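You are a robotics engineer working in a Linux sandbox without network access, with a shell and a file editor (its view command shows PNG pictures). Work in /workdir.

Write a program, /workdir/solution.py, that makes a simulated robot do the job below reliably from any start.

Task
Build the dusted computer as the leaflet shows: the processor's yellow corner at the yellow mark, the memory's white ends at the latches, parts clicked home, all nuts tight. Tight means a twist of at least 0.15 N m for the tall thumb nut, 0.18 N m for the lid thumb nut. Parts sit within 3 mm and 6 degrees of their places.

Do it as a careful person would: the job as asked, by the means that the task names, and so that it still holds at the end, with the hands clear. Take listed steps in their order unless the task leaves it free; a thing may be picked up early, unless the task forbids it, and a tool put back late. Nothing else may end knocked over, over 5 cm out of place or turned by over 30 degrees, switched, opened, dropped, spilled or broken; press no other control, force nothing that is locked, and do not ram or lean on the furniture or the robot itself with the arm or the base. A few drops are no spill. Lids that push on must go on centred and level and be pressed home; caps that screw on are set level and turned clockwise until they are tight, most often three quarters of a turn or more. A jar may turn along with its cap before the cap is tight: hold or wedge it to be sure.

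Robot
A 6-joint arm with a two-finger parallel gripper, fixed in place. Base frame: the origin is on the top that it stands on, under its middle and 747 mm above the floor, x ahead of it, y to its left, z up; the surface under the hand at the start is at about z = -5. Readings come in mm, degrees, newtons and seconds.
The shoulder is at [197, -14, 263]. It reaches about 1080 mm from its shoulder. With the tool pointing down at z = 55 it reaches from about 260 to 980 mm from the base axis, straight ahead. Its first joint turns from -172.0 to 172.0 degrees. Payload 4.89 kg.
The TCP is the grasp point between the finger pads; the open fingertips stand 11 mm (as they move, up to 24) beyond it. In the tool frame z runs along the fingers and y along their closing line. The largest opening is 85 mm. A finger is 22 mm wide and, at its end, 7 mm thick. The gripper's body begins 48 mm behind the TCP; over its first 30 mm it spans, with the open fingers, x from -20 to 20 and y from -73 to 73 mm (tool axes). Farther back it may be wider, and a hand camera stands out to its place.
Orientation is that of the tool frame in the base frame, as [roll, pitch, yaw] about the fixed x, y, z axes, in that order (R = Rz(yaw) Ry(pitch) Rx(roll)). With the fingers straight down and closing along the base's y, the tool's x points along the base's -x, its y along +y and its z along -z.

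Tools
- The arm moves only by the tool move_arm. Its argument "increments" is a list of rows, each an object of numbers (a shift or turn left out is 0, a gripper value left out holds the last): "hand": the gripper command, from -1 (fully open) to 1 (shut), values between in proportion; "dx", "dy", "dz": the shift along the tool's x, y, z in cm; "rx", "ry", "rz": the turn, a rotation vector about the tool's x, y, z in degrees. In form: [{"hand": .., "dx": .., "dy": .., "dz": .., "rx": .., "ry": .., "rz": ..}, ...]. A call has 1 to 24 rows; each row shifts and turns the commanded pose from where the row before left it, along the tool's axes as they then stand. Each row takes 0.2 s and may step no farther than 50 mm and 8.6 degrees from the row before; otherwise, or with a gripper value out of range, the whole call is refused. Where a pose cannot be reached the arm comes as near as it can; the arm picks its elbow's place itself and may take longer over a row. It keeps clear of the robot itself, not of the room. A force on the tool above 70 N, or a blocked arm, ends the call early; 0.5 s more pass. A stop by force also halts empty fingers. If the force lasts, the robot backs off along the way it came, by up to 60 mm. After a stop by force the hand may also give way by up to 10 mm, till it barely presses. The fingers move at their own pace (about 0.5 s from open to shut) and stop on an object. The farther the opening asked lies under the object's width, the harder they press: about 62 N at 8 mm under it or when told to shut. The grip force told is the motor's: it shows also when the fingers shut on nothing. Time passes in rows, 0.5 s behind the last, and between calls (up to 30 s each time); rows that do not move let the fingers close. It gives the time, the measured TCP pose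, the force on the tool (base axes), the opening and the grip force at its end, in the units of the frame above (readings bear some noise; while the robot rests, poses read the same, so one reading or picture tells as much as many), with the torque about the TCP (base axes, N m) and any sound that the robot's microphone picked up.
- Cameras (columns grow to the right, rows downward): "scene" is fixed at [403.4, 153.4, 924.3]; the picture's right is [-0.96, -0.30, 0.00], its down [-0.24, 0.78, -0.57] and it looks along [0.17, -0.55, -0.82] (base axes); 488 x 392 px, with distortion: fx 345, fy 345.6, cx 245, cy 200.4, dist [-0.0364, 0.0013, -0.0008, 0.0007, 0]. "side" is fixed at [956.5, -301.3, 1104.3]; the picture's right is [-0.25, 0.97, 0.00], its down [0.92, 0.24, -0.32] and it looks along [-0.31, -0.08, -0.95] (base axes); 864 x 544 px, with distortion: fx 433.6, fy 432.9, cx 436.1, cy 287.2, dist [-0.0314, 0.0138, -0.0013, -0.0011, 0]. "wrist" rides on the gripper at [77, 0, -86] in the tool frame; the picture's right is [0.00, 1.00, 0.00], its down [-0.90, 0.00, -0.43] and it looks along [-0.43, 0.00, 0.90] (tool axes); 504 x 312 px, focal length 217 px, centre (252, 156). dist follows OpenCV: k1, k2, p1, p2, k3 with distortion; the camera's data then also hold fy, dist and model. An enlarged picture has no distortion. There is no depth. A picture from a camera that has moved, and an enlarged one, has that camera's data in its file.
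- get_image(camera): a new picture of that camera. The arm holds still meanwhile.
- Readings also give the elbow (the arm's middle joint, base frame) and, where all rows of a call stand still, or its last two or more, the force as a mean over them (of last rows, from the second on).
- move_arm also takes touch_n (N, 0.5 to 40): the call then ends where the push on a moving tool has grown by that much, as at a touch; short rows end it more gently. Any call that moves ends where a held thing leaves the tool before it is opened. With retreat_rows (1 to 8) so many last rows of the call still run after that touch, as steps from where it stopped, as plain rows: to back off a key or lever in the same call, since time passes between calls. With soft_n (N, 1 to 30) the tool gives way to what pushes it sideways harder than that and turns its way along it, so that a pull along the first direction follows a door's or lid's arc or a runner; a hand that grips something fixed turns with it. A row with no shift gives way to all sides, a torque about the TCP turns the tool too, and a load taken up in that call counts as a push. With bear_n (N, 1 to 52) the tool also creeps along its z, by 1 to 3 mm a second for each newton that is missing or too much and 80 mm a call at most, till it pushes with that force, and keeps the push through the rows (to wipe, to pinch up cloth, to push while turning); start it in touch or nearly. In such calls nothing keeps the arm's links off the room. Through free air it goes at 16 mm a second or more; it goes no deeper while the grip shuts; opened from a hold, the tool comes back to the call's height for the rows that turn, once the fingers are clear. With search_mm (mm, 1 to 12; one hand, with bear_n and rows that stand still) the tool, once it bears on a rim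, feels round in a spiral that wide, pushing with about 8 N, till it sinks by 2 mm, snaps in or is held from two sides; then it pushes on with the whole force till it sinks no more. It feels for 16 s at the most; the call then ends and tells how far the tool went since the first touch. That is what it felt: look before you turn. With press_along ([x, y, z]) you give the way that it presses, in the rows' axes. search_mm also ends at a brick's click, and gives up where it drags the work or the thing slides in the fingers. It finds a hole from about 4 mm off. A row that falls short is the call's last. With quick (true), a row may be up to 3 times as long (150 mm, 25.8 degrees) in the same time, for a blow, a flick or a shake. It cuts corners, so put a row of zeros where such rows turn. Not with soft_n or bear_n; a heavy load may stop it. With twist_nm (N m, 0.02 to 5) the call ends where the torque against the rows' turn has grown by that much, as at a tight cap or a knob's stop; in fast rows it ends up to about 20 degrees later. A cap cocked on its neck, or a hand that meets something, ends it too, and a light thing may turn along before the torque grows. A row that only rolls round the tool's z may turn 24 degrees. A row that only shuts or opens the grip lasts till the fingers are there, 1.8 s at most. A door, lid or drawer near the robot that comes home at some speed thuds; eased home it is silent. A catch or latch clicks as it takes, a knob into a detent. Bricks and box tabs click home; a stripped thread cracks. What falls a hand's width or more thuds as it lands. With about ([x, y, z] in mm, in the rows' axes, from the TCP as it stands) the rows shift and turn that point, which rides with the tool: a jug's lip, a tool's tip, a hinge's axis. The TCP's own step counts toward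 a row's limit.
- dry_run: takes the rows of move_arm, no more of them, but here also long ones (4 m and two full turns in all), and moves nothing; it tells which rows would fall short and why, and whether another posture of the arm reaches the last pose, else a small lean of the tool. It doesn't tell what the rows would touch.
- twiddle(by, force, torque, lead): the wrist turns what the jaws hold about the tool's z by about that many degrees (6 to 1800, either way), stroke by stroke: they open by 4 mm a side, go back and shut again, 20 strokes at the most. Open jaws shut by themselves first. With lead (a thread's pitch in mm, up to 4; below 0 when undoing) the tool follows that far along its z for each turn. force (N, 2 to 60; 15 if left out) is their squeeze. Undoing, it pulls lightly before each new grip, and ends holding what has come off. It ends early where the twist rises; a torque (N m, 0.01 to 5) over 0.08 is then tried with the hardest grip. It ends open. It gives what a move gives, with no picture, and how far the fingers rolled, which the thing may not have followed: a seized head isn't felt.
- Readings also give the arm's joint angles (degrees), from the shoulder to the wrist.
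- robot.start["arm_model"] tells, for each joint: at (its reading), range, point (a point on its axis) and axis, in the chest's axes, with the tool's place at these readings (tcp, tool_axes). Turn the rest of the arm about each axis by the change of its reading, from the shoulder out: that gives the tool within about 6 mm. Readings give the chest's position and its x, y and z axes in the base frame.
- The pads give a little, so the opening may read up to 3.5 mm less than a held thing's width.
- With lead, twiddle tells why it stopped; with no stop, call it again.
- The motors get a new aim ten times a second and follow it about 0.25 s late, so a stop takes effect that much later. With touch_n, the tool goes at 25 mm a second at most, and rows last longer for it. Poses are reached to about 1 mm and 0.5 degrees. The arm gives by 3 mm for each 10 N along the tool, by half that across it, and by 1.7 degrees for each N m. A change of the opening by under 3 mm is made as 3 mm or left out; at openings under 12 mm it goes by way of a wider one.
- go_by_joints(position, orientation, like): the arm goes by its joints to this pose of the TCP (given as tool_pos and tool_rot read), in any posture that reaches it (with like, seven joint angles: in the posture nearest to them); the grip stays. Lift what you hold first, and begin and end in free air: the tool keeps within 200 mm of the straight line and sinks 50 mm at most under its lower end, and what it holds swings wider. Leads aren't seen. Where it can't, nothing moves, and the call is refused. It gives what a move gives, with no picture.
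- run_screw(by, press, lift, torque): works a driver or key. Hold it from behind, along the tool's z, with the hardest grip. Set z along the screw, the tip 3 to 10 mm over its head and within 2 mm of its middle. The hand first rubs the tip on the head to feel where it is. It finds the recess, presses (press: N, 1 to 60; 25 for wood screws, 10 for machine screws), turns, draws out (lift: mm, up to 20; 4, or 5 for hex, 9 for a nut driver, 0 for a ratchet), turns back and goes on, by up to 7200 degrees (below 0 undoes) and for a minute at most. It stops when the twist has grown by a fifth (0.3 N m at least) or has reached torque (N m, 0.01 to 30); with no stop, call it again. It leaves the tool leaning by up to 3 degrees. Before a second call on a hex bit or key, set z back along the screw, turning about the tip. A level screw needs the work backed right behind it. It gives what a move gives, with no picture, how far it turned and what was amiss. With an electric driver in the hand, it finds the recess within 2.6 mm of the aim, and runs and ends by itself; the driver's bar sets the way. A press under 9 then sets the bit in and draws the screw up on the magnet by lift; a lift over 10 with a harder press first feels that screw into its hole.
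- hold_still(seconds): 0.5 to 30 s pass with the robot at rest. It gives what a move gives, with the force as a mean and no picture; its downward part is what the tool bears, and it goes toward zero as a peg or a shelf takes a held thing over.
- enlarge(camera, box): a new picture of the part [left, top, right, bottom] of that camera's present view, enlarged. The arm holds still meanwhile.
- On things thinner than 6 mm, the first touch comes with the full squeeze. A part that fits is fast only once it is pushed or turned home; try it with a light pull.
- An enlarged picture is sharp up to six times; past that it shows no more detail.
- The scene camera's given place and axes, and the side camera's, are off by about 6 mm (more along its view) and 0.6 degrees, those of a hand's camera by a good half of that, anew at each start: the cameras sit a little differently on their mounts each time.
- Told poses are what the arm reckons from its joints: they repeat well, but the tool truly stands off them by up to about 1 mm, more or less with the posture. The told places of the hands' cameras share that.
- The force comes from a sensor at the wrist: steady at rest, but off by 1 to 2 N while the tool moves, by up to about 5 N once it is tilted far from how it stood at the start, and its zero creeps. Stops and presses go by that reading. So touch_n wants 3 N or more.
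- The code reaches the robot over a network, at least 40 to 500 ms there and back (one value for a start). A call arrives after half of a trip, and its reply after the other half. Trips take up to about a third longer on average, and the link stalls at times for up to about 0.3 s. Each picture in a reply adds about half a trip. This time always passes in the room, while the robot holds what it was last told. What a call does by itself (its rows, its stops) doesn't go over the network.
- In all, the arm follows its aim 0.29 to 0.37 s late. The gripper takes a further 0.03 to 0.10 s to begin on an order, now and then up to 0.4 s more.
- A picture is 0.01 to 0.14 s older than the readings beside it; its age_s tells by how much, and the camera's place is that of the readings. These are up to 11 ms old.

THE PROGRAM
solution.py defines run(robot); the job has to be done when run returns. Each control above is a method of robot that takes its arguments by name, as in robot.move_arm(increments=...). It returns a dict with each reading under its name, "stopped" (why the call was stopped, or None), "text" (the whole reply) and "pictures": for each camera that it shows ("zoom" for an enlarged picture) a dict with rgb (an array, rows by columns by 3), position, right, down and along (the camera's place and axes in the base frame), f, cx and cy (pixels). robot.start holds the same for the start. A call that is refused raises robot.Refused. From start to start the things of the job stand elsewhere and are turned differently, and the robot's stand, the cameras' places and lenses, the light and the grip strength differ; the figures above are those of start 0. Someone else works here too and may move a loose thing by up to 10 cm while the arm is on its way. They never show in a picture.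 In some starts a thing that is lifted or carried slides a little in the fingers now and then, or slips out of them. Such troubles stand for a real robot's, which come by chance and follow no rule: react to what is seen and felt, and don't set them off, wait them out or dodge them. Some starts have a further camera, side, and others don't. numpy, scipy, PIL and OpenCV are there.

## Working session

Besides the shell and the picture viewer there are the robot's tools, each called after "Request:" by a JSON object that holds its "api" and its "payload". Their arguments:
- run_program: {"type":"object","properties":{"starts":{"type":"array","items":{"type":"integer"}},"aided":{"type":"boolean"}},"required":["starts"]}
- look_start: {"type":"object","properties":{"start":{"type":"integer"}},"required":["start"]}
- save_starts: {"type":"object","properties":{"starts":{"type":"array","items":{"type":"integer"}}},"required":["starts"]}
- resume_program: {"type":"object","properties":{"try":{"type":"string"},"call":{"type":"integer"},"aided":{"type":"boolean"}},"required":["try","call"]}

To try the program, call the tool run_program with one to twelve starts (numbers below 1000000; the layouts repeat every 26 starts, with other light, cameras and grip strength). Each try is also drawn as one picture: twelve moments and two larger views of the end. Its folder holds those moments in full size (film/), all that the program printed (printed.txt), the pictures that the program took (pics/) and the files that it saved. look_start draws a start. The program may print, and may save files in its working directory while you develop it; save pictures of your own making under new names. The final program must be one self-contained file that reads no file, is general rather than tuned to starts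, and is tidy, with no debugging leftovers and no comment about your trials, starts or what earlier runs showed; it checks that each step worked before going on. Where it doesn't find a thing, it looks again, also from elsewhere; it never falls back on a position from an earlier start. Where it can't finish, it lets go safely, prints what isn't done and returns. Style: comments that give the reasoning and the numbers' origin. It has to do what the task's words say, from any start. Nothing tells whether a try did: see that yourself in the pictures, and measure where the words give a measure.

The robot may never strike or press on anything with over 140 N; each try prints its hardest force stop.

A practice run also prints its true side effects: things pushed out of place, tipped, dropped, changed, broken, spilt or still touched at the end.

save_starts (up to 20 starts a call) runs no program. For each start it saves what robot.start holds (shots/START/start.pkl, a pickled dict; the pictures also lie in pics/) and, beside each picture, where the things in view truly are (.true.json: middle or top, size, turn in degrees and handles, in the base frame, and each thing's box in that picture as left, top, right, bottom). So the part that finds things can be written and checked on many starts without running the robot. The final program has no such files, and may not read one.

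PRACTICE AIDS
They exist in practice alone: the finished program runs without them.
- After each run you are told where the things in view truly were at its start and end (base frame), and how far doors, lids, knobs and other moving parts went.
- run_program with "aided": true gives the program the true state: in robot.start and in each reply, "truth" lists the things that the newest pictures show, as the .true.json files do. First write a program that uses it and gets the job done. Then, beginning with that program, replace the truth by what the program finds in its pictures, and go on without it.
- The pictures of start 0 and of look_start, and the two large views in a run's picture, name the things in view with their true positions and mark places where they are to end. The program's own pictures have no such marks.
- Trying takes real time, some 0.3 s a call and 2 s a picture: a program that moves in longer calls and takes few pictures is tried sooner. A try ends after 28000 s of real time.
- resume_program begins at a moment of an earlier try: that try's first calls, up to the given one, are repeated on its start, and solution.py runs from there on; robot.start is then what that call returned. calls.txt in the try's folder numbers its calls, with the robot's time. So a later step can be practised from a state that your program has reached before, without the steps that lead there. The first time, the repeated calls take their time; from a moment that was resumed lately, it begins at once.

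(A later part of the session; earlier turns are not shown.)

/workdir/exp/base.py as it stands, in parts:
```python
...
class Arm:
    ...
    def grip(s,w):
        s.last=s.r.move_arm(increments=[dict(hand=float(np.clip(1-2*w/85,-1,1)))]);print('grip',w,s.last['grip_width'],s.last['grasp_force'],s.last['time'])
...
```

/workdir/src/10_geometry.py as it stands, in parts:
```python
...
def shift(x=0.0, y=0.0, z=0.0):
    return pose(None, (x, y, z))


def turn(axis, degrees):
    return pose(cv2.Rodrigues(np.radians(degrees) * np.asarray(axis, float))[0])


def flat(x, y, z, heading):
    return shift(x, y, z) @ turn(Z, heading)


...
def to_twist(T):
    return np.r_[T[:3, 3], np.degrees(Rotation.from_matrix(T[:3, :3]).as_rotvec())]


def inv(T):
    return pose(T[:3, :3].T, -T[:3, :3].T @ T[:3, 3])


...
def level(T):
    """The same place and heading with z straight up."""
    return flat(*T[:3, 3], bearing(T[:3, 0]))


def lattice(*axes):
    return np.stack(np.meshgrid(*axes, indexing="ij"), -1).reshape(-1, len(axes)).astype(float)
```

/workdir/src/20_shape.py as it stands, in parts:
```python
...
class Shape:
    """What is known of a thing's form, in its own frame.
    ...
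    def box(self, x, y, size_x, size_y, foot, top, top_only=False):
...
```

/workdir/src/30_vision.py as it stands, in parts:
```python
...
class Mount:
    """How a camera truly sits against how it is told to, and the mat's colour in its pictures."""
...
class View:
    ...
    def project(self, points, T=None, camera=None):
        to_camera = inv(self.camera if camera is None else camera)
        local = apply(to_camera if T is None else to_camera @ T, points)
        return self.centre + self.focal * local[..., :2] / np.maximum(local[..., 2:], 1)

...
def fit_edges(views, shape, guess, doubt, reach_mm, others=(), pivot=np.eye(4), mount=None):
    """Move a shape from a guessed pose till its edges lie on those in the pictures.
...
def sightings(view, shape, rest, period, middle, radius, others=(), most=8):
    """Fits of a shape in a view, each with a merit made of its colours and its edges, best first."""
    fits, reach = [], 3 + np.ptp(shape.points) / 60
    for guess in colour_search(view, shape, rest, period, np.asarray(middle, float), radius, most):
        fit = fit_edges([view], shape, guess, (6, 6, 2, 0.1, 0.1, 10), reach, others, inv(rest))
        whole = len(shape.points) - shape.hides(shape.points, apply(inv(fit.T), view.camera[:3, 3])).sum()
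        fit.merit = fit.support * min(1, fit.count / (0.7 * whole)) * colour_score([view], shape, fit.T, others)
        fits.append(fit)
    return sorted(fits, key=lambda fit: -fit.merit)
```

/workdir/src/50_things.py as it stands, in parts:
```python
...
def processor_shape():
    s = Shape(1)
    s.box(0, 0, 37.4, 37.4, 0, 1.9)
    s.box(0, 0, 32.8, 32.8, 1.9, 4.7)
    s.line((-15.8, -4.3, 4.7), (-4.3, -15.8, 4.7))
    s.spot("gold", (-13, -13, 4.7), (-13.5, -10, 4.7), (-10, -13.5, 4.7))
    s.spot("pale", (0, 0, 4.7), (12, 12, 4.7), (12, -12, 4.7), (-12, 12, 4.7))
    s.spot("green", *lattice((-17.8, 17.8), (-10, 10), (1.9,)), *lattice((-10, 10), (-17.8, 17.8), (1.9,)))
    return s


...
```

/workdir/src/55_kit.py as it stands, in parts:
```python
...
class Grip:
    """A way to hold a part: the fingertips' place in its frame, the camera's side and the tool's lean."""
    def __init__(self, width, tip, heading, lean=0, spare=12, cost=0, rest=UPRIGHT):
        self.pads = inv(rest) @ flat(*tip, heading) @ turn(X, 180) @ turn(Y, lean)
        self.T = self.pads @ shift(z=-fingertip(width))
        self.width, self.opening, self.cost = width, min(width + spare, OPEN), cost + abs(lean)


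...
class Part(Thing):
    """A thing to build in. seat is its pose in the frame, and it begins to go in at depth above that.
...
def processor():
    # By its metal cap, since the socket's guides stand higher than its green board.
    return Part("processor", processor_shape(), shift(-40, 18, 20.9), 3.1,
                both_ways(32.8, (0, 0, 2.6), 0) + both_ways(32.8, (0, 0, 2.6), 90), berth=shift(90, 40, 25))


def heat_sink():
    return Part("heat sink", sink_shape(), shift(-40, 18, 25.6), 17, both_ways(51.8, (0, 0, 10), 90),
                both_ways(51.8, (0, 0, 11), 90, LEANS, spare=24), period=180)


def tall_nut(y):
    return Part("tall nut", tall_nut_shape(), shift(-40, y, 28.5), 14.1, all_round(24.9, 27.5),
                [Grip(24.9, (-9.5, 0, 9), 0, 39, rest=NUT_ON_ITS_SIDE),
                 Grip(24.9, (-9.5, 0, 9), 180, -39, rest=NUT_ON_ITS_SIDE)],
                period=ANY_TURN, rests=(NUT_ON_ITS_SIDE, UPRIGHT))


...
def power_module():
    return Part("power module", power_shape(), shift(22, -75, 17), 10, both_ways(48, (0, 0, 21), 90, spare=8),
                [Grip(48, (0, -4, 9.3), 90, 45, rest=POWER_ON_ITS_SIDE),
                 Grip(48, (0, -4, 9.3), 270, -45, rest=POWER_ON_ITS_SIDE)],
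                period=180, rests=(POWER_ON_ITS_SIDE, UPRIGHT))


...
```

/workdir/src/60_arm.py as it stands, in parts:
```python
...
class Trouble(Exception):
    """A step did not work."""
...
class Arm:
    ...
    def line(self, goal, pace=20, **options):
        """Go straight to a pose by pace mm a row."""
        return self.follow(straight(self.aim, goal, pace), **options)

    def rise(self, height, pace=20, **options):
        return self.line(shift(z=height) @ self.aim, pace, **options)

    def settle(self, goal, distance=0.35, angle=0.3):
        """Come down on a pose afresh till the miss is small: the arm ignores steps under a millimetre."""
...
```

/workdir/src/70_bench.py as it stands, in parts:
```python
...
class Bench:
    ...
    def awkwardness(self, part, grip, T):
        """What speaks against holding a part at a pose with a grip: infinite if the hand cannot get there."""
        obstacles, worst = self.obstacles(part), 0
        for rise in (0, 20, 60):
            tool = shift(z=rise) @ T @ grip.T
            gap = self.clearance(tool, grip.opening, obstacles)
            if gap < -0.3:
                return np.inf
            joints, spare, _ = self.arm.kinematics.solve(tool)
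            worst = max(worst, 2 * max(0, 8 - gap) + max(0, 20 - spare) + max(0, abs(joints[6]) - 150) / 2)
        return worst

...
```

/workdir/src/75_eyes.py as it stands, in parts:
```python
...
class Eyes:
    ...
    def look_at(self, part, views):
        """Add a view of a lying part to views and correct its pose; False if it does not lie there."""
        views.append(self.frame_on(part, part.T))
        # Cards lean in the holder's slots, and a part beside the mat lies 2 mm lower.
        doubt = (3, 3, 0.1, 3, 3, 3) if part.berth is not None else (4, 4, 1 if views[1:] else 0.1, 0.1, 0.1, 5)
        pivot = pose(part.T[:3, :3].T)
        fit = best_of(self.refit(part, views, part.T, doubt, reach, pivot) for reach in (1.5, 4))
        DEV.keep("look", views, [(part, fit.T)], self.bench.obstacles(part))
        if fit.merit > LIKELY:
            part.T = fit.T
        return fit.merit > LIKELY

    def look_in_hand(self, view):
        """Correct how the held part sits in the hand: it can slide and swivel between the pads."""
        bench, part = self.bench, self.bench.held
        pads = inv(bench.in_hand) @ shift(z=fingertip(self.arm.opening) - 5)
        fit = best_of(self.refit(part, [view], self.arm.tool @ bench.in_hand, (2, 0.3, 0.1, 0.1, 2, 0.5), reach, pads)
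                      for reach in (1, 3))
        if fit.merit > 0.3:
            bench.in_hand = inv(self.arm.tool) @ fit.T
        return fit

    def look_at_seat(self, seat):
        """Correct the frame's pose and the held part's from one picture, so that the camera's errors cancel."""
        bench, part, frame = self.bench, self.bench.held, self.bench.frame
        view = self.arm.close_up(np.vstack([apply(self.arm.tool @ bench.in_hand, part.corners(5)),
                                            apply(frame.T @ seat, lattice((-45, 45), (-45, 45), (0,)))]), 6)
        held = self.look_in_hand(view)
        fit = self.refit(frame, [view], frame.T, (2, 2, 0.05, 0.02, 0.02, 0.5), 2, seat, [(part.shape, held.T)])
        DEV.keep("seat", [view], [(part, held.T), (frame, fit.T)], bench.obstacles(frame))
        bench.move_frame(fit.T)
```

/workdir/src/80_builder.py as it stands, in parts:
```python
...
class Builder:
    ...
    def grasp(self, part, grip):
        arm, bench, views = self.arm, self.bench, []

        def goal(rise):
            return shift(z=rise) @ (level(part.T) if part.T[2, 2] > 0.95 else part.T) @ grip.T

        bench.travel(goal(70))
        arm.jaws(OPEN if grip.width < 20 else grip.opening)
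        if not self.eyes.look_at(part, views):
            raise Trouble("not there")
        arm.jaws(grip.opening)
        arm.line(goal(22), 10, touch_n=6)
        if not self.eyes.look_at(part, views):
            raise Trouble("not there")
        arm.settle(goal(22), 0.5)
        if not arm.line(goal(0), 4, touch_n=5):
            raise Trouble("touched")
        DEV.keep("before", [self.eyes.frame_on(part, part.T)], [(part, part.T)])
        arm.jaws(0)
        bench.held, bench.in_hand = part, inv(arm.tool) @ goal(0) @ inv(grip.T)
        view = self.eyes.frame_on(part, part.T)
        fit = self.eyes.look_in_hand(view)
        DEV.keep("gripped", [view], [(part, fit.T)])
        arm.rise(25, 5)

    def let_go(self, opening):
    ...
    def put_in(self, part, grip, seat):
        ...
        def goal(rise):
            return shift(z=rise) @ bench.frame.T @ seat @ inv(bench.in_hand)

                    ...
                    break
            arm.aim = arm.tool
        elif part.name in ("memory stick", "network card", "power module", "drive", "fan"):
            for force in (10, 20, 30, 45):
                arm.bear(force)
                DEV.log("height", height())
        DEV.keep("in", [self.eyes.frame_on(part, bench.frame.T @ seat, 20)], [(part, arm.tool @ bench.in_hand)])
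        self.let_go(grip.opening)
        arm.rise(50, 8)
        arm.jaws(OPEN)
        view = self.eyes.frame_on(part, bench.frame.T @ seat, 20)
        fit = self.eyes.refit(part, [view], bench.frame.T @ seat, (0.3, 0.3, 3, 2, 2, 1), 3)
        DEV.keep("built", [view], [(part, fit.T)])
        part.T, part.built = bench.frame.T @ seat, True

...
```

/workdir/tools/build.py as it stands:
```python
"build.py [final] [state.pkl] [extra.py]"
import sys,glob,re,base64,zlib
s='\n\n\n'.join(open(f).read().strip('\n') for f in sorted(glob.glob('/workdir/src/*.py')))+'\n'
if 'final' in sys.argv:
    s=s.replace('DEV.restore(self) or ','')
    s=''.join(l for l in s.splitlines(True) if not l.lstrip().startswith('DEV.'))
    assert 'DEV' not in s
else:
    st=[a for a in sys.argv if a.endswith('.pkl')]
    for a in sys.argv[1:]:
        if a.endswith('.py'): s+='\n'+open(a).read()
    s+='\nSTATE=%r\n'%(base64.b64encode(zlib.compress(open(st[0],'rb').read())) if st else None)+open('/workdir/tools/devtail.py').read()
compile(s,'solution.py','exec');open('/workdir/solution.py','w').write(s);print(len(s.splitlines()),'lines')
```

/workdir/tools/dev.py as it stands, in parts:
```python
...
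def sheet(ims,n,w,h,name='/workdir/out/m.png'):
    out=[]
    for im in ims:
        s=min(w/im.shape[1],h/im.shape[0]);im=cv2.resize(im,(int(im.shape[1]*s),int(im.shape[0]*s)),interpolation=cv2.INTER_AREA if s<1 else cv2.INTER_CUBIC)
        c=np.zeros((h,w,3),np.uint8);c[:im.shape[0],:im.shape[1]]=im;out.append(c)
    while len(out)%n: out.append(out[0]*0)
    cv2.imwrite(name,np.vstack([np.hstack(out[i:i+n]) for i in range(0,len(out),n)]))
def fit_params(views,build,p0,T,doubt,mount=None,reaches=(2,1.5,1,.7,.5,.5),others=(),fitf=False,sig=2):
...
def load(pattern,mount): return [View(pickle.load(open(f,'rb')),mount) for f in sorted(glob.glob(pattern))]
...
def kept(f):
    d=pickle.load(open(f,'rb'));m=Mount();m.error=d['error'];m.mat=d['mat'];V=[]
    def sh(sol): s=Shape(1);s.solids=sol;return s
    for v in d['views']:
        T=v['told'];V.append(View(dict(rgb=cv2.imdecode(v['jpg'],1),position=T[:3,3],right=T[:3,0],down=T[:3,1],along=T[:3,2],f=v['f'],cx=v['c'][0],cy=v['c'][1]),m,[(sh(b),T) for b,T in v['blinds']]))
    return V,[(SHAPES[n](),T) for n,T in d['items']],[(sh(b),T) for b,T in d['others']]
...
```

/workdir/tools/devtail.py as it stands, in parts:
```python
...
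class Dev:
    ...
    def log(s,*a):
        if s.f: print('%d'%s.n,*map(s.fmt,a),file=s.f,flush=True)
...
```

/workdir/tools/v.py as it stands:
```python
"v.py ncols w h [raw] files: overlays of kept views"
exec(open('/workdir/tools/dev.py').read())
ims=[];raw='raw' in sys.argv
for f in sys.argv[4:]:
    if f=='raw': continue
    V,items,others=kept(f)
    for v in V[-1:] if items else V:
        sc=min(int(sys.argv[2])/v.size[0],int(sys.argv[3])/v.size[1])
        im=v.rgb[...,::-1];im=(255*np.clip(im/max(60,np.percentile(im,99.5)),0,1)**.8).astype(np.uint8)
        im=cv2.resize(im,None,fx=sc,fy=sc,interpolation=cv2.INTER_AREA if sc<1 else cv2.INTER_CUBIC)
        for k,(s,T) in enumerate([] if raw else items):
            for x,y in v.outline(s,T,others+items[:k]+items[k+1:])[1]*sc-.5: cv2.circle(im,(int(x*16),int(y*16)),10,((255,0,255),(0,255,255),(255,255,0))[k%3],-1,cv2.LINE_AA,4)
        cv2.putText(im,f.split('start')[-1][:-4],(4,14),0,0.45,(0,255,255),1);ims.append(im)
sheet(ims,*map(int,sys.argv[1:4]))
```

```bash
cd /workdir && sed -n '/===== processor/,$p' $(bash tools/l)log.txt | cut -c1-230 | head -70
```

```text
92 ===== processor real 72
92 way 5.63 <0.0 0.0 26.2|180.0 0.0 0.0> <-40.0 18.0 20.9|0.0 0.0 0.0>
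93   . move_ 14 t93 <407.6 84.3 122.0|180.0 -0.2 6.0> F [0.40 -0.20 0.80] w 85.20 0.00
94   . move_ 1 t95 <407.7 84.2 122.7|180.0 -0.2 6.0> F [0.20 0.00 1.00] w 45.20 0.10
97 refit processor <289.2 -173.5 21.0|0.0 -1.0 132.8> sup 0.92 375 merit 0.72 err [-0.77 0.47 1.49] by [-0.98 -0.12 -0.23 0.68 0.67 -0.04]
97 refit processor <289.2 -173.5 21.0|0.0 -0.9 132.8> sup 0.91 375 merit 0.71 err [-0.77 0.47 1.48] by [-0.98 -0.12 -0.24 0.67 0.65 -0.04]
98   . move_ 1 t98 <407.7 84.2 122.7|180.0 -0.2 6.0> F [0.00 0.10 0.80] w 45.20 0.10
99   . move_ 5 touch_n=6 t100 <408.3 84.9 74.7|180.0 -0.3 6.0> F [-0.10 -0.30 0.70] w 45.20 0.00
102 refit processor <288.8 -173.0 21.0|0.5 -2.8 132.6> sup 0.77 749 merit 0.66 err [-1.13 0.92 1.45] by [-0.43 0.50 -0.03 1.04 1.63 -0.19]
102 refit processor <288.8 -173.0 21.0|0.5 -2.8 132.6> sup 0.77 749 merit 0.66 err [-1.13 0.93 1.46] by [-0.43 0.50 -0.02 1.05 1.65 -0.19]
103   . move_ 3 t104 <408.4 84.8 74.4|-179.9 0.1 5.5> F [-0.40 -0.40 0.40] w 45.20 0.00
104   . move_ 6 touch_n=5 t106 <407.6 84.9 52.4|-179.9 0.1 5.5> F [-0.10 -0.40 0.70] w 45.20 0.00
108   . move_ 1 t109 <408.3 85.0 53.3|-179.9 0.0 5.5> F [-0.60 0.70 0.70] w 0.00 51.60
111 refit processor <288.1 -173.1 21.2|0.0 3.2 133.1> sup 0.31 236 merit 0.07 err [6.03 -6.01 1.69] by [1.37 -0.19 0.08 -0.01 -3.20 -0.49]
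111 refit processor <289.5 -174.6 21.2|0.0 3.1 133.1> sup 0.31 228 merit 0.06 err [7.38 -7.47 1.70] by [-0.63 -0.18 0.07 -0.01 -3.13 -0.47]
112   . move_ 5 t112 <408.0 85.3 37.2|0.0 0.1 5.8> F [-0.40 -0.10 -0.10] w 0.00 47.60 stopped in row 3: the held thing left the tool; the commanded pose is now the measured one
113   . move_ 16 t116 <-39.8 17.7 54.1|0.3 -0.2 0.3> F [0.10 0.20 0.10] w 0.00 47.70
120 refit processor <611.7 -492.3 49.3|0.3 0.6 126.9> sup 0.14 230 merit 0.00 err [344.72 -342.25 38.79] by [-1.07 0.00 -0.00 -0.00 -0.55 0.19]
120 refit processor <611.7 -492.3 49.3|0.3 0.6 126.9> sup 0.13 231 merit 0.00 err [344.72 -342.25 38.79] by [-1.07 0.01 -0.00 -0.00 -0.54 0.18]
120 refit frame <602.0 -448.9 -5.0|0.0 0.0 126.8> sup 0.93 209 merit 0.72 err [-0.01 0.11 0.03] by [-0.28 0.13 0.05 0.00 0.00 -0.03]
121   . move_ 6 touch_n=4 t122 <-40.1 17.7 27.5|-0.1 0.1 -0.1> F [-0.10 0.00 0.80] w 0.00 47.40
128 refit processor <611.2 -492.2 23.0|-0.0 1.2 127.2> sup 0.14 233 merit 0.00 err [344.15 -342.21 12.50] by [0.23 -0.75 0.02 -0.00 -1.11 -0.48]
128 refit processor <609.9 -490.7 23.0|-0.0 1.0 126.9> sup 0.29 241 merit 0.00 err [342.90 -340.65 12.48] by [2.21 -0.83 0.03 -0.01 -0.97 -0.16]
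128 refit frame <602.3 -448.7 -5.0|0.0 0.0 126.9> sup 0.92 145 merit 0.43 err [0.25 0.31 0.03] by [-0.01 -0.36 0.00 -0.00 0.00 0.05]
129   . move_ 3 t126 <-40.1 18.1 27.3|-0.1 0.1 -0.1> F [0.00 0.00 0.50] w 0.00 47.60
130   . move_ 10 touch_n=3.50 t129 <-40.1 18.0 17.8|-0.1 0.1 -0.1> F [-0.30 0.10 0.70] w 0.00 47.70
130 height -3.08
133   . move_ 1 t132 <-39.6 15.7 43.7|179.8 -0.0 -0.4> F [3.70 2.60 -2.90] w 44.00 0.10
134   . move_ 7 t134 <-39.9 17.8 90.9|-179.8 0.8 -0.4> F [-0.20 0.00 -13.40] w 44.40 0.00
135   . move_ 1 t137 <-40.3 18.1 86.3|179.9 1.4 -0.4> F [-0.40 0.00 -12.90] w 84.40 0.00
138 refit processor <611.6 -491.5 16.7|-0.9 0.3 129.5> sup 0.28 372 merit 0.00 err [344.61 -341.55 6.16] by [0.09 0.19 0.73 -0.86 0.23 2.61]
138 ===== heat sink real 107
138 way 0 <-0.0 0.0 30.8|180.0 0.0 90.0> <-40.0 18.0 25.6|0.0 0.0 0.0>
139   . move_ 12 t141 <-24.0 -205.3 103.6|179.1 1.0 91.2> F [-0.10 -0.10 -12.70] w 84.40 0.00
140   . move_ 1 t143 <-24.0 -205.1 103.1|179.2 1.1 91.1> F [-0.30 -0.10 -13.20] w 63.60 0.20
143 refit heat sink <781.0 -345.4 -3.3|-0.0 0.1 126.5> sup 0.14 495 merit 0.03 err [-1.07 -0.36 1.70] by [-0.06 -0.00 -0.02 -0.00 0.00 -1.04]
143 refit heat sink <782.8 -344.0 -3.3|-0.1 0.1 126.5> sup 0.16 495 merit 0.04 err [0.75 0.98 1.72] by [1.76 1.34 -0.00 0.01 -0.01 -1.00]
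143 Traceback (most recent call last):
  File "solution.py", line 1523, in run
    try: _run(DEV.wrap(robot))
         ~~~~^^^^^^^^^^^^^^^^^
  File "solution.py", line 1463, in run
    Builder(robot).work()
    ~~~~~~~~~~~~~~~~~~~^^
  File "solution.py", line 1459, in work
    self.build(part)
    ~~~~~~~~~~^^^^^^
  File "solution.py", line 1451, in build
    self.grasp(part, grip)
    ~~~~~~~~~~^^^^^^^^^^^^
  File "solution.py", line 1369, in grasp
    raise Trouble("not there")
<run_path>.Trouble: not there

143 end real 112.44
```

```bash
cd /workdir && R=$(bash tools/l); python3 tools/v.py 2 750 620 ${R}v0097* ${R}v0102* ${R}v0107* ${R}v0111*
```

```text
(no output)
```

View /workdir/out/m.png

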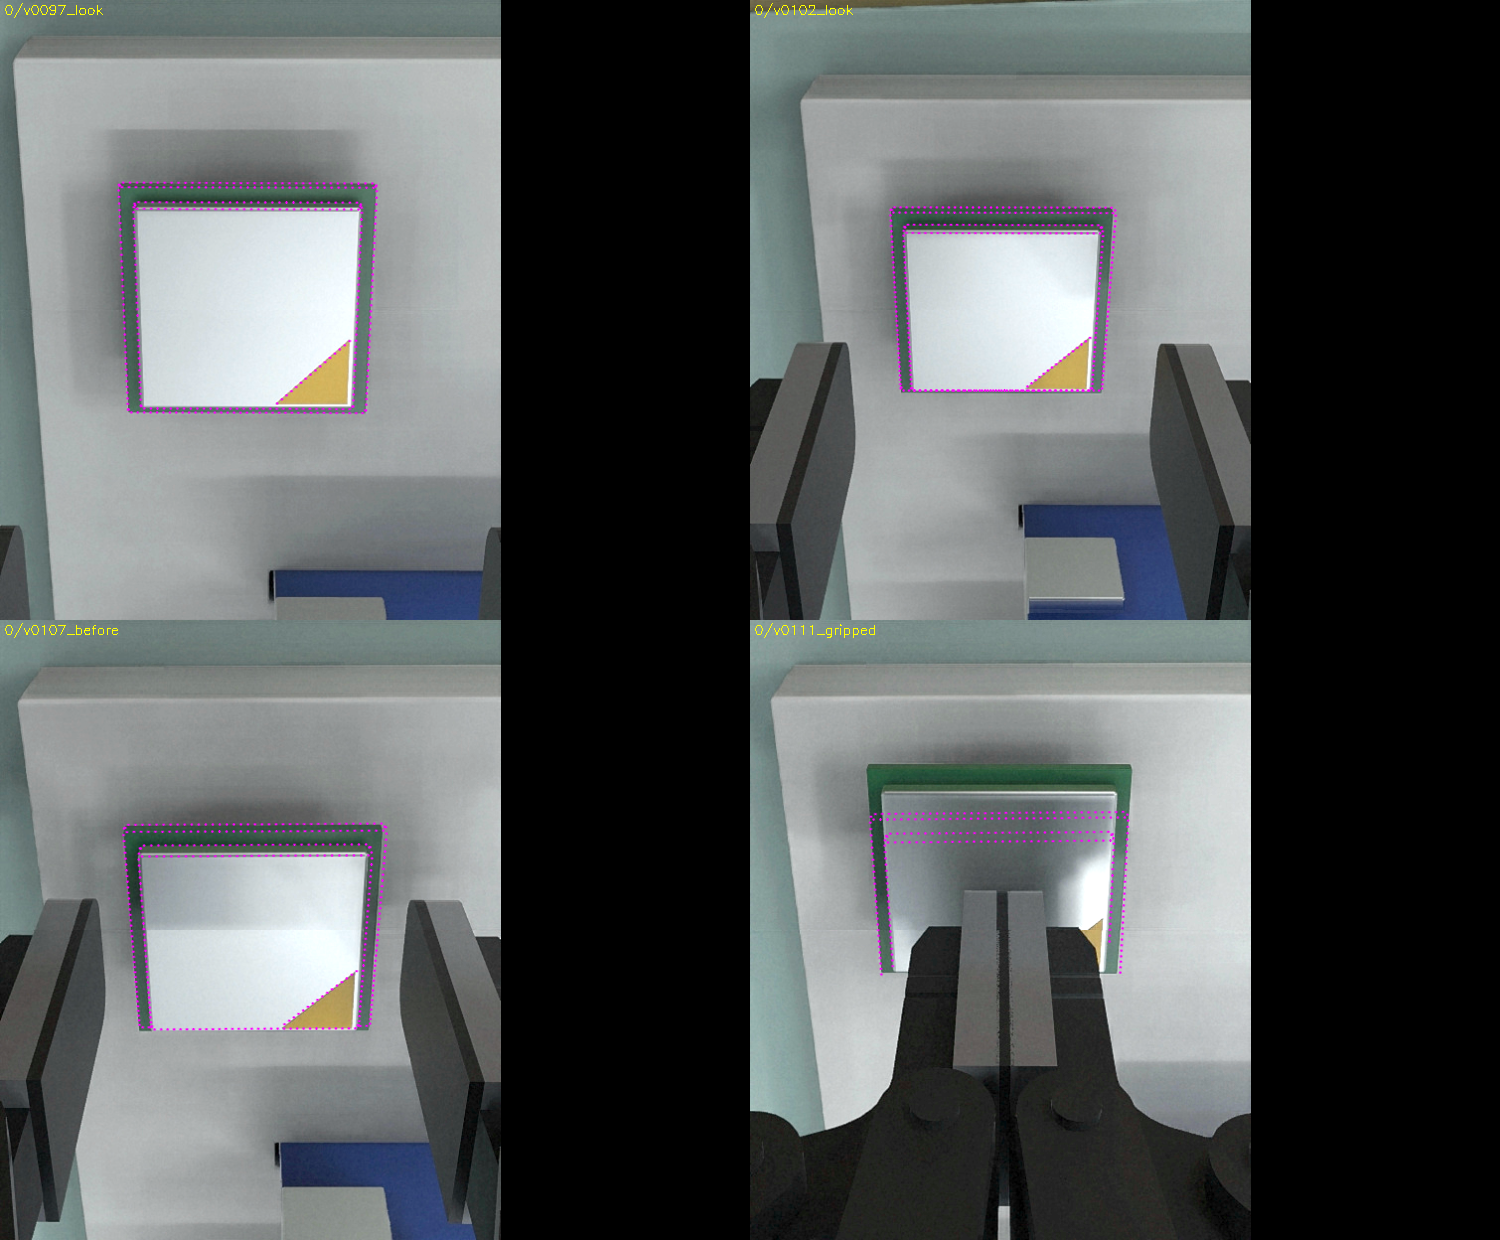

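```bash
cd /workdir && cat > /tmp/a.py <<'E'
exec(open('/workdir/tools/dev.py').read())
m=Mount();m.error,F=pickle.load(open('out/cal0.pkl','rb'))
ims=[]
for v in load('runs/005_start0/fr?.pkl',m)+kept('runs/011_start0/v0120_seat.pkl')[0]:
    px=v.project(lattice((-68,-12),(-10,46),(16,26)),F);lo=np.maximum(px.min(0),0).astype(int);hi=px.max(0).astype(int)
    im=v.rgb[lo[1]:hi[1],lo[0]:hi[0],::-1];print(im.shape);ims.append((255*np.clip(im/np.percentile(im,99.5),0,1)).astype(np.uint8))
sheet(ims,3,560,460)
E
python3 /tmp/a.py
```

```text
(150, 168, 3)
(157, 156, 3)
(172, 187, 3)
(208, 209, 3)
(158, 179, 3)
(107, 162, 3)
(90, 136, 3)
(430, 493, 3)
```

View /workdir/out/m.png

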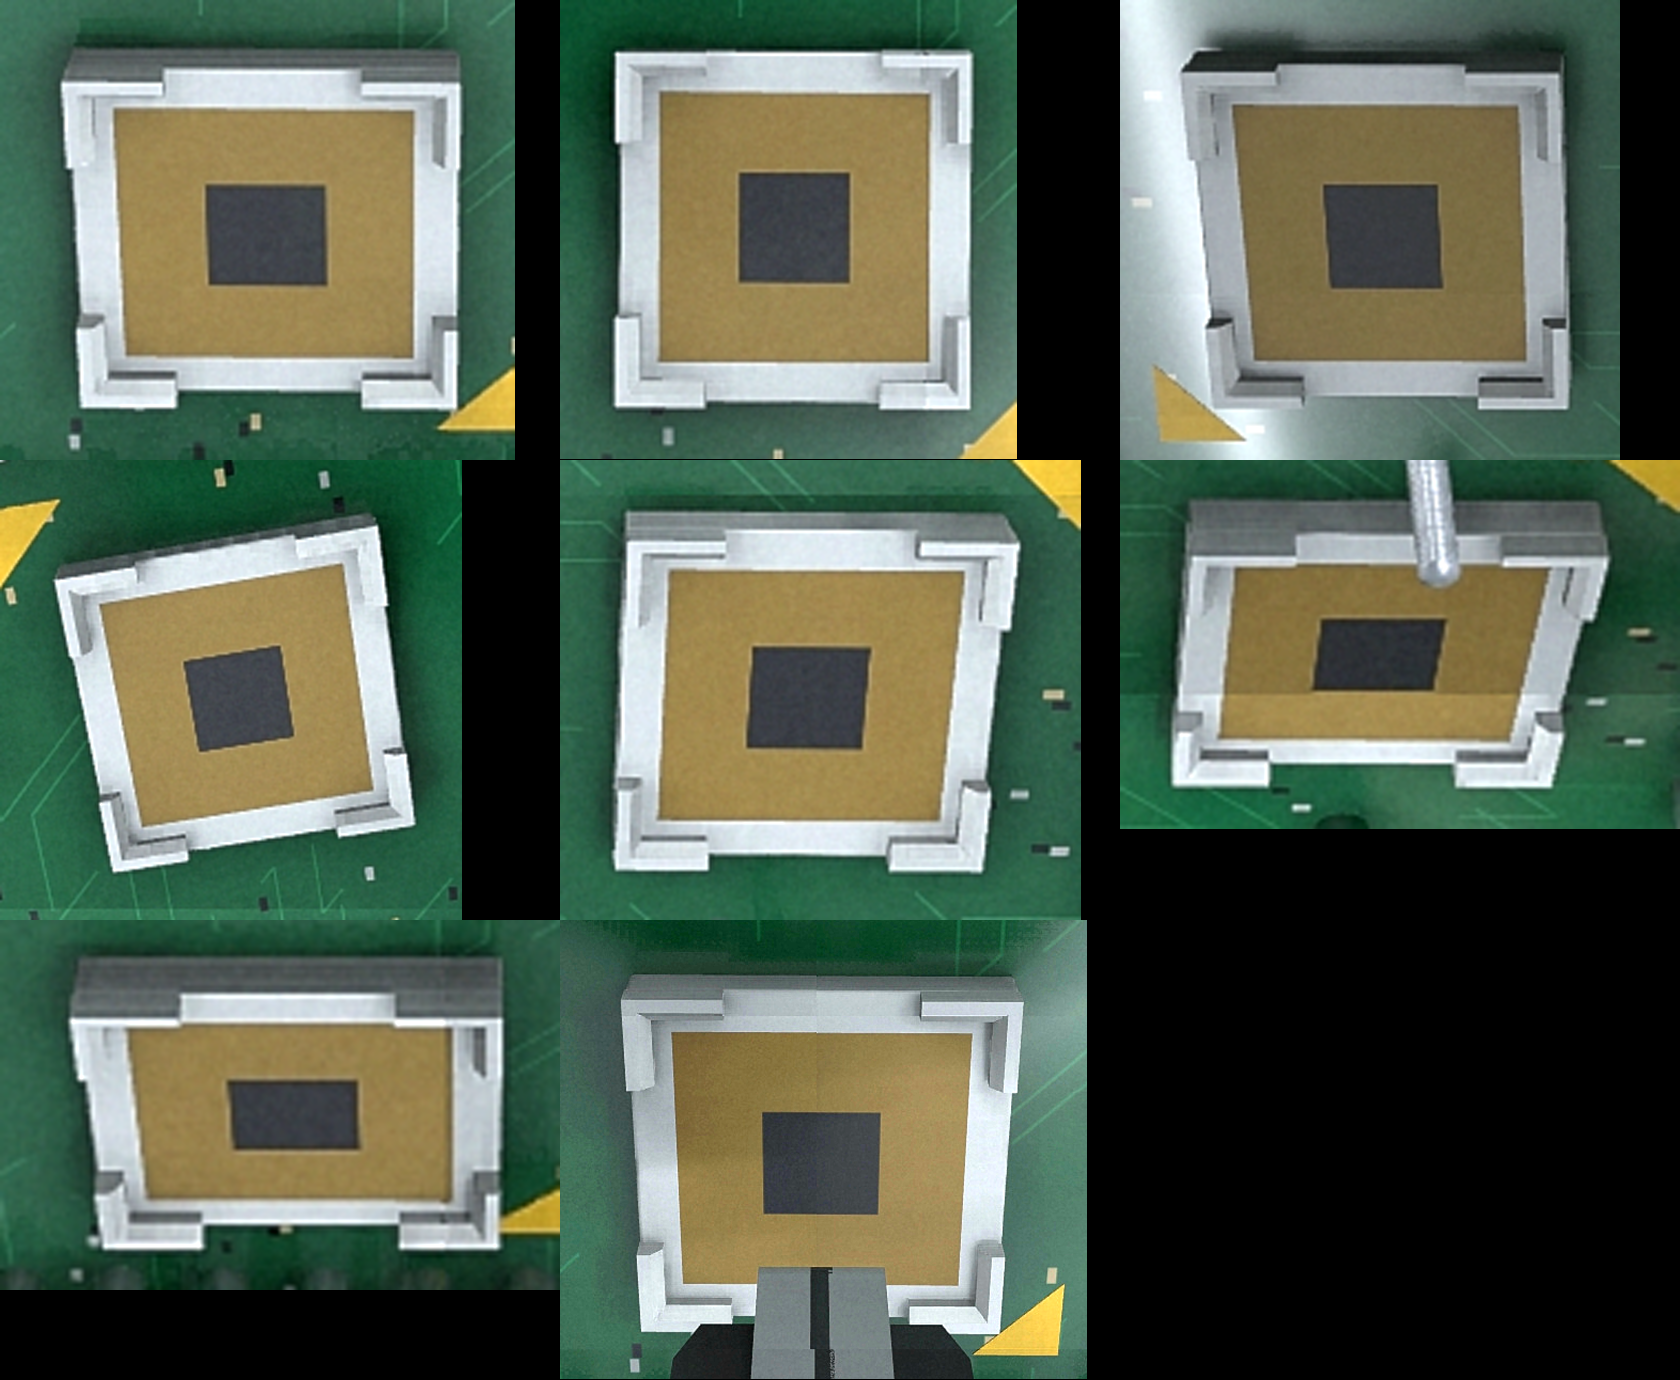

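```bash
cd /workdir && cat > /tmp/a.py <<'E'
exec(open('/workdir/tools/dev.py').read())
V,items,oth=kept('runs/011_start0/v0102_look.pkl');V+=kept('runs/011_start0/v0107_before.pkl')[0]
s,T=items[0];T=level(T)
for vs in ([V[0]],[V[1]],[V[2]],V[:2],V):
    f=fit_edges(vs,s,T,(3,3,3,.05,.05,3),1.5);print(f.T[:3,3],f.support)
def b(a,h,c,t,d):
    s=Shape(1);s.box(0,0,a,a,0,h);s.box(0,0,c,c,h,t);s.line((-15.8,d,t),(d,-15.8,t));return s
fit_params(V,b,dict(a=37.4,h=1.9,c=32.8,t=4.7,d=-4.3),f.T,(3,3,3,.05,.05,3),reaches=(.7,.5,.4))
V,items,oth=kept('runs/011_start0/v0120_seat.pkl');s,T=items[1]
f=fit_edges(V,s,T,(3,3,3,.01,.01,3),1.5);print(f.T[:3,3],f.support)
V,items,oth=kept('runs/011_start0/v0070_calib.pkl')
for v in V: f=fit_edges([v],s,T,(3,3,3,1,1,3),1.5);print(to_twist(inv(T)@f.T),f.support,v.focal)
E
python3 /tmp/a.py
```

```text
[ 289.52 -173.98   19.66] 0.9866666666666667
[ 289.5  -174.06   19.26] 0.8986666666666666
[ 289.59 -174.33   19.43] 0.9294117647058824
[ 289.55 -174.09   19.2 ] 0.9253333333333333
[ 289.45 -173.93   19.59] 0.9170383586083853
pose [ 289.53 -174.03   19.94    0.01   -0.01  132.88] yaw 132.88 up [ 0.   -0.01 57.3 ] support 0.78 med 0.43
a=37.54, h=1.42, c=32.77, t=3.75, d=-4.68
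[ 601.97 -448.87   -4.8 ] 0.9051383399209486
[ 0.22  0.01 -0.09  0.03 -0.04  0.04] 0.9294330518697226 433.6
[ 0.22 -0.11 -0.23  0.03 -0.02  0.04] 0.9172619047619047 433.6
[ 0.33 -0.29  0.18  0.02  0.02  0.04] 0.9089813140446051 433.6
[ 0.23 -0.06 -0.2  -0.02 -0.04  0.06] 0.8768115942028986 433.6
[ 0.13 -0.16 -0.07  0.03  0.04  0.03] 0.9027860106698281 433.6
[ 0.42 -0.11  0.05  0.04  0.    0.05] 0.9219814241486068 433.6
[ 0.43 -0.11 -0.03  0.08 -0.01  0.03] 0.9205462445685909 433.6
```

```bash
cd /workdir && cat > tools/ed.py <<'E'
def sub(f,*pairs):
    import glob
    p=glob.glob(f'/workdir/src/{f}*')[0] if f[0].isdigit() else f;s=open(p).read()
    for a,b in zip(pairs[::2],pairs[1::2]):
        if isinstance(a,tuple):
            i=s.index(a[0]);j=s.index(a[1],i+1) if a[1] else len(s);s=s[:i]+b+s[j:]
        else:
            assert a in s,a
            s=s.replace(a,b,1)
    open(p,'w').write(s)
E
python3 - <<'E'
exec(open('/workdir/tools/ed.py').read())
sub('55','inv(rest) @ flat(*tip, heading) @','inv(rest) @ turn(Z, heading) @ shift(*tip) @',
('    # By its metal cap','\n\ndef heat_sink'),'''    # The gaps between the socket's guides are no wider than a finger, but a leaning finger's corner fits in.
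    return Part("processor", processor_shape(), shift(-40, 18, 20.9), 3.1,
                [Grip(37.5, (5.3, 0, 1.7), heading, 13, spare=10) for heading in (0, 90, 180, 270)],
                berth=shift(90, 40, 25))
''','Grip(24.9, (-9.5, 0, 9), 180','Grip(24.9, (9.5, 0, 9), 180','(0, -4, 9.3), 90','(-8, 0, 9.3), 90','(0, -4, 9.3), 270','(8, 0, 9.3), 270')
sub('50',"s.box(0, 0, 37.4, 37.4, 0, 1.9)\n    s.box(0, 0, 32.8, 32.8, 1.9, 4.7)\n    s.line((-15.8, -4.3, 4.7), (-4.3, -15.8, 4.7))","s.box(0, 0, 37.5, 37.5, 0, 1.6)\n    s.box(0, 0, 32.8, 32.8, 1.6, 4.2)\n    s.line((-15.8, -4.5, 4.4), (-4.5, -15.8, 4.4))")
sub('30',"(6, 6, 2, 0.1, 0.1, 10)","(6, 6, 0.05, 0.02, 0.02, 10)")
sub('75',("        # Cards lean","        pivot = pose"),'''        # Cards lean in the holder's slots, and a part beside the mat lies 2 mm lower.
        lean = 3 if part.berth is not None and part.berth[2, 3] < 16 else 0.03
        doubt = (4, 4, 1.5, lean, lean, 5)
''',"(2, 0.3, 0.1, 0.1, 2, 0.5)","(2, 0.5, 1, 0.1, 2, 0.5)","(2, 2, 0.05, 0.02, 0.02, 0.5)","(2, 2, 0.3, 0.01, 0.01, 0.5)")
sub('80',"        arm.rise(25, 5)\n",'''        if not arm.rise(25, 5) or abs(arm.opening - grip.width + 1.5) > 3:
            raise Trouble("lost")
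''',"            raise Trouble(\"touched\")\n","            raise Trouble(\"touched\")\n        arm.settle(goal(0), 0.6, 1)\n","        arm.rise(50, 8)\n","        if not arm.rise(50, 8, touch_n=5):\n            raise Trouble('stuck')\n")
sub('70',"            if gap < -0.3:","            if gap < -1:")
E
cat > tools/lg <<'E'
#!/bin/bash
# lg FROM N [run]: condensed log
R=${3:-$(ls -d /workdir/runs/*/ | sort | tail -1)}
sed -n "/$1/,\$p" $R/log.txt | awk '/refit/{k=$1 $2 $3 $4; if(k==last) next; last=k} /^  File|^    /{next} {print}' | sed 's/the force on the tool changed by as much as was asked; the commanded pose now lies on the row.s line, as far along as the tool got/TOUCH/; s/\(\.[0-9]\)0\b/\1/g; s/-0\.0\b/0/g; s/\b0\.0\b/0/g' | cut -c1-${W:-330} | head -$2
E
python3 tools/build.py
```

```text
1530 lines
```

Request:
{"api": "run_program", "payload": {"starts": [0], "aided": true}}

```text
start 0: the program ran to its end; ended at 653 s after 358 calls; force stops 0; side effects: none; picture: runs/012_start0/film.png
truly, at the start (base frame, mm): computer frame middle [602.0, -449.0, 47.0], turned 127.0 degrees; processor middle [290.0, -174.0, 22.0], turned 133.0 degrees; heat sink middle [782.0, -345.0, 10.0], turned -52.0 degrees; window lid middle [843.0, -692.0, 9.0], turned 127.0 degrees; tall thumb nut middle [547.0, -182.0, 6.0], turned -175.0 degrees; tall thumb nut middle [598.0, -137.0, 6.0], turned 117.0 degrees; cooling fan middle [913.0, -514.0, 2.0], turned -162.0 degrees; memory stick middle [451.0, -289.0, 15.0], turned 133.0 degrees; memory stick middle [424.0, -259.0, 15.0], turned 133.0 degrees; network card middle [359.0, -190.0, 23.0], turned 43.0 degrees; power module middle [522.0, -114.0, 1.0], turned 109.0 degrees; solid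 state drive middle [394.0, -227.0, 33.0], turned 133.0 degrees; lid thumb nut middle [500.0, -36.0, 3.0], turned 118.0 degrees; lid thumb nut middle [450.0, -83.0, 3.0], turned -10.0 degrees; leaflet middle [374.0, -582.0, 128.0], turned 138.0 degrees; parts holder middle [380.0, -213.0, 8.0], turned 133.0 degrees
truly, at the end (base frame, mm): computer frame middle [602.0, -448.0, 47.0], turned 127.0 degrees; processor middle [612.0, -491.0, 18.0], turned 127.0 degrees; heat sink middle [613.0, -489.0, 36.0], turned -53.0 degrees; window lid middle [843.0, -692.0, 9.0], turned 127.0 degrees; tall thumb nut middle [577.0, -517.0, 45.0], turned -175.0 degrees; tall thumb nut middle [647.0, -464.0, 41.0], turned -151.0 degrees; cooling fan middle [913.0, -514.0, 2.0], turned -162.0 degrees; memory stick middle [451.0, -289.0, 15.0], turned 133.0 degrees; memory stick middle [424.0, -259.0, 15.0], turned 133.0 degrees; network card middle [359.0, -190.0, 23.0], turned 43.0 degrees; power module middle [522.0, -114.0, 1.0], turned 109.0 degrees; solid state drive middle [394.0, -227.0, 33.0], turned 133.0 degrees; lid thumb nut middle [500.0, -36.0, 3.0], turned 118.0 degrees; lid thumb nut middle [450.0, -83.0, 3.0], turned -10.0 degrees; leaflet middle [374.0, -582.0, 128.0], turned 138.0 degrees; parts holder middle [380.0, -213.0, 8.0], turned 133.0 degrees
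Traceback (most recent call last):
  File "solution.py", line 1528, in run
    try: _run(DEV.wrap(robot))
         ~~~~^^^^^^^^^^^^^^^^^
  File "solution.py", line 1468, in run
    Builder(robot).work()
    ~~~~~~~~~~~~~~~~~~~^^
  File "solution.py", line 1464, in work
    self.build(part)
    ~~~~~~~~~~^^^^^^
  File "solution.py", line 1448, in build
    cost, grip, T = self.bench.way_round(part)
    ^^^^^^^^^^^^^
TypeError: cannot unpack non-iterable NoneType object
```

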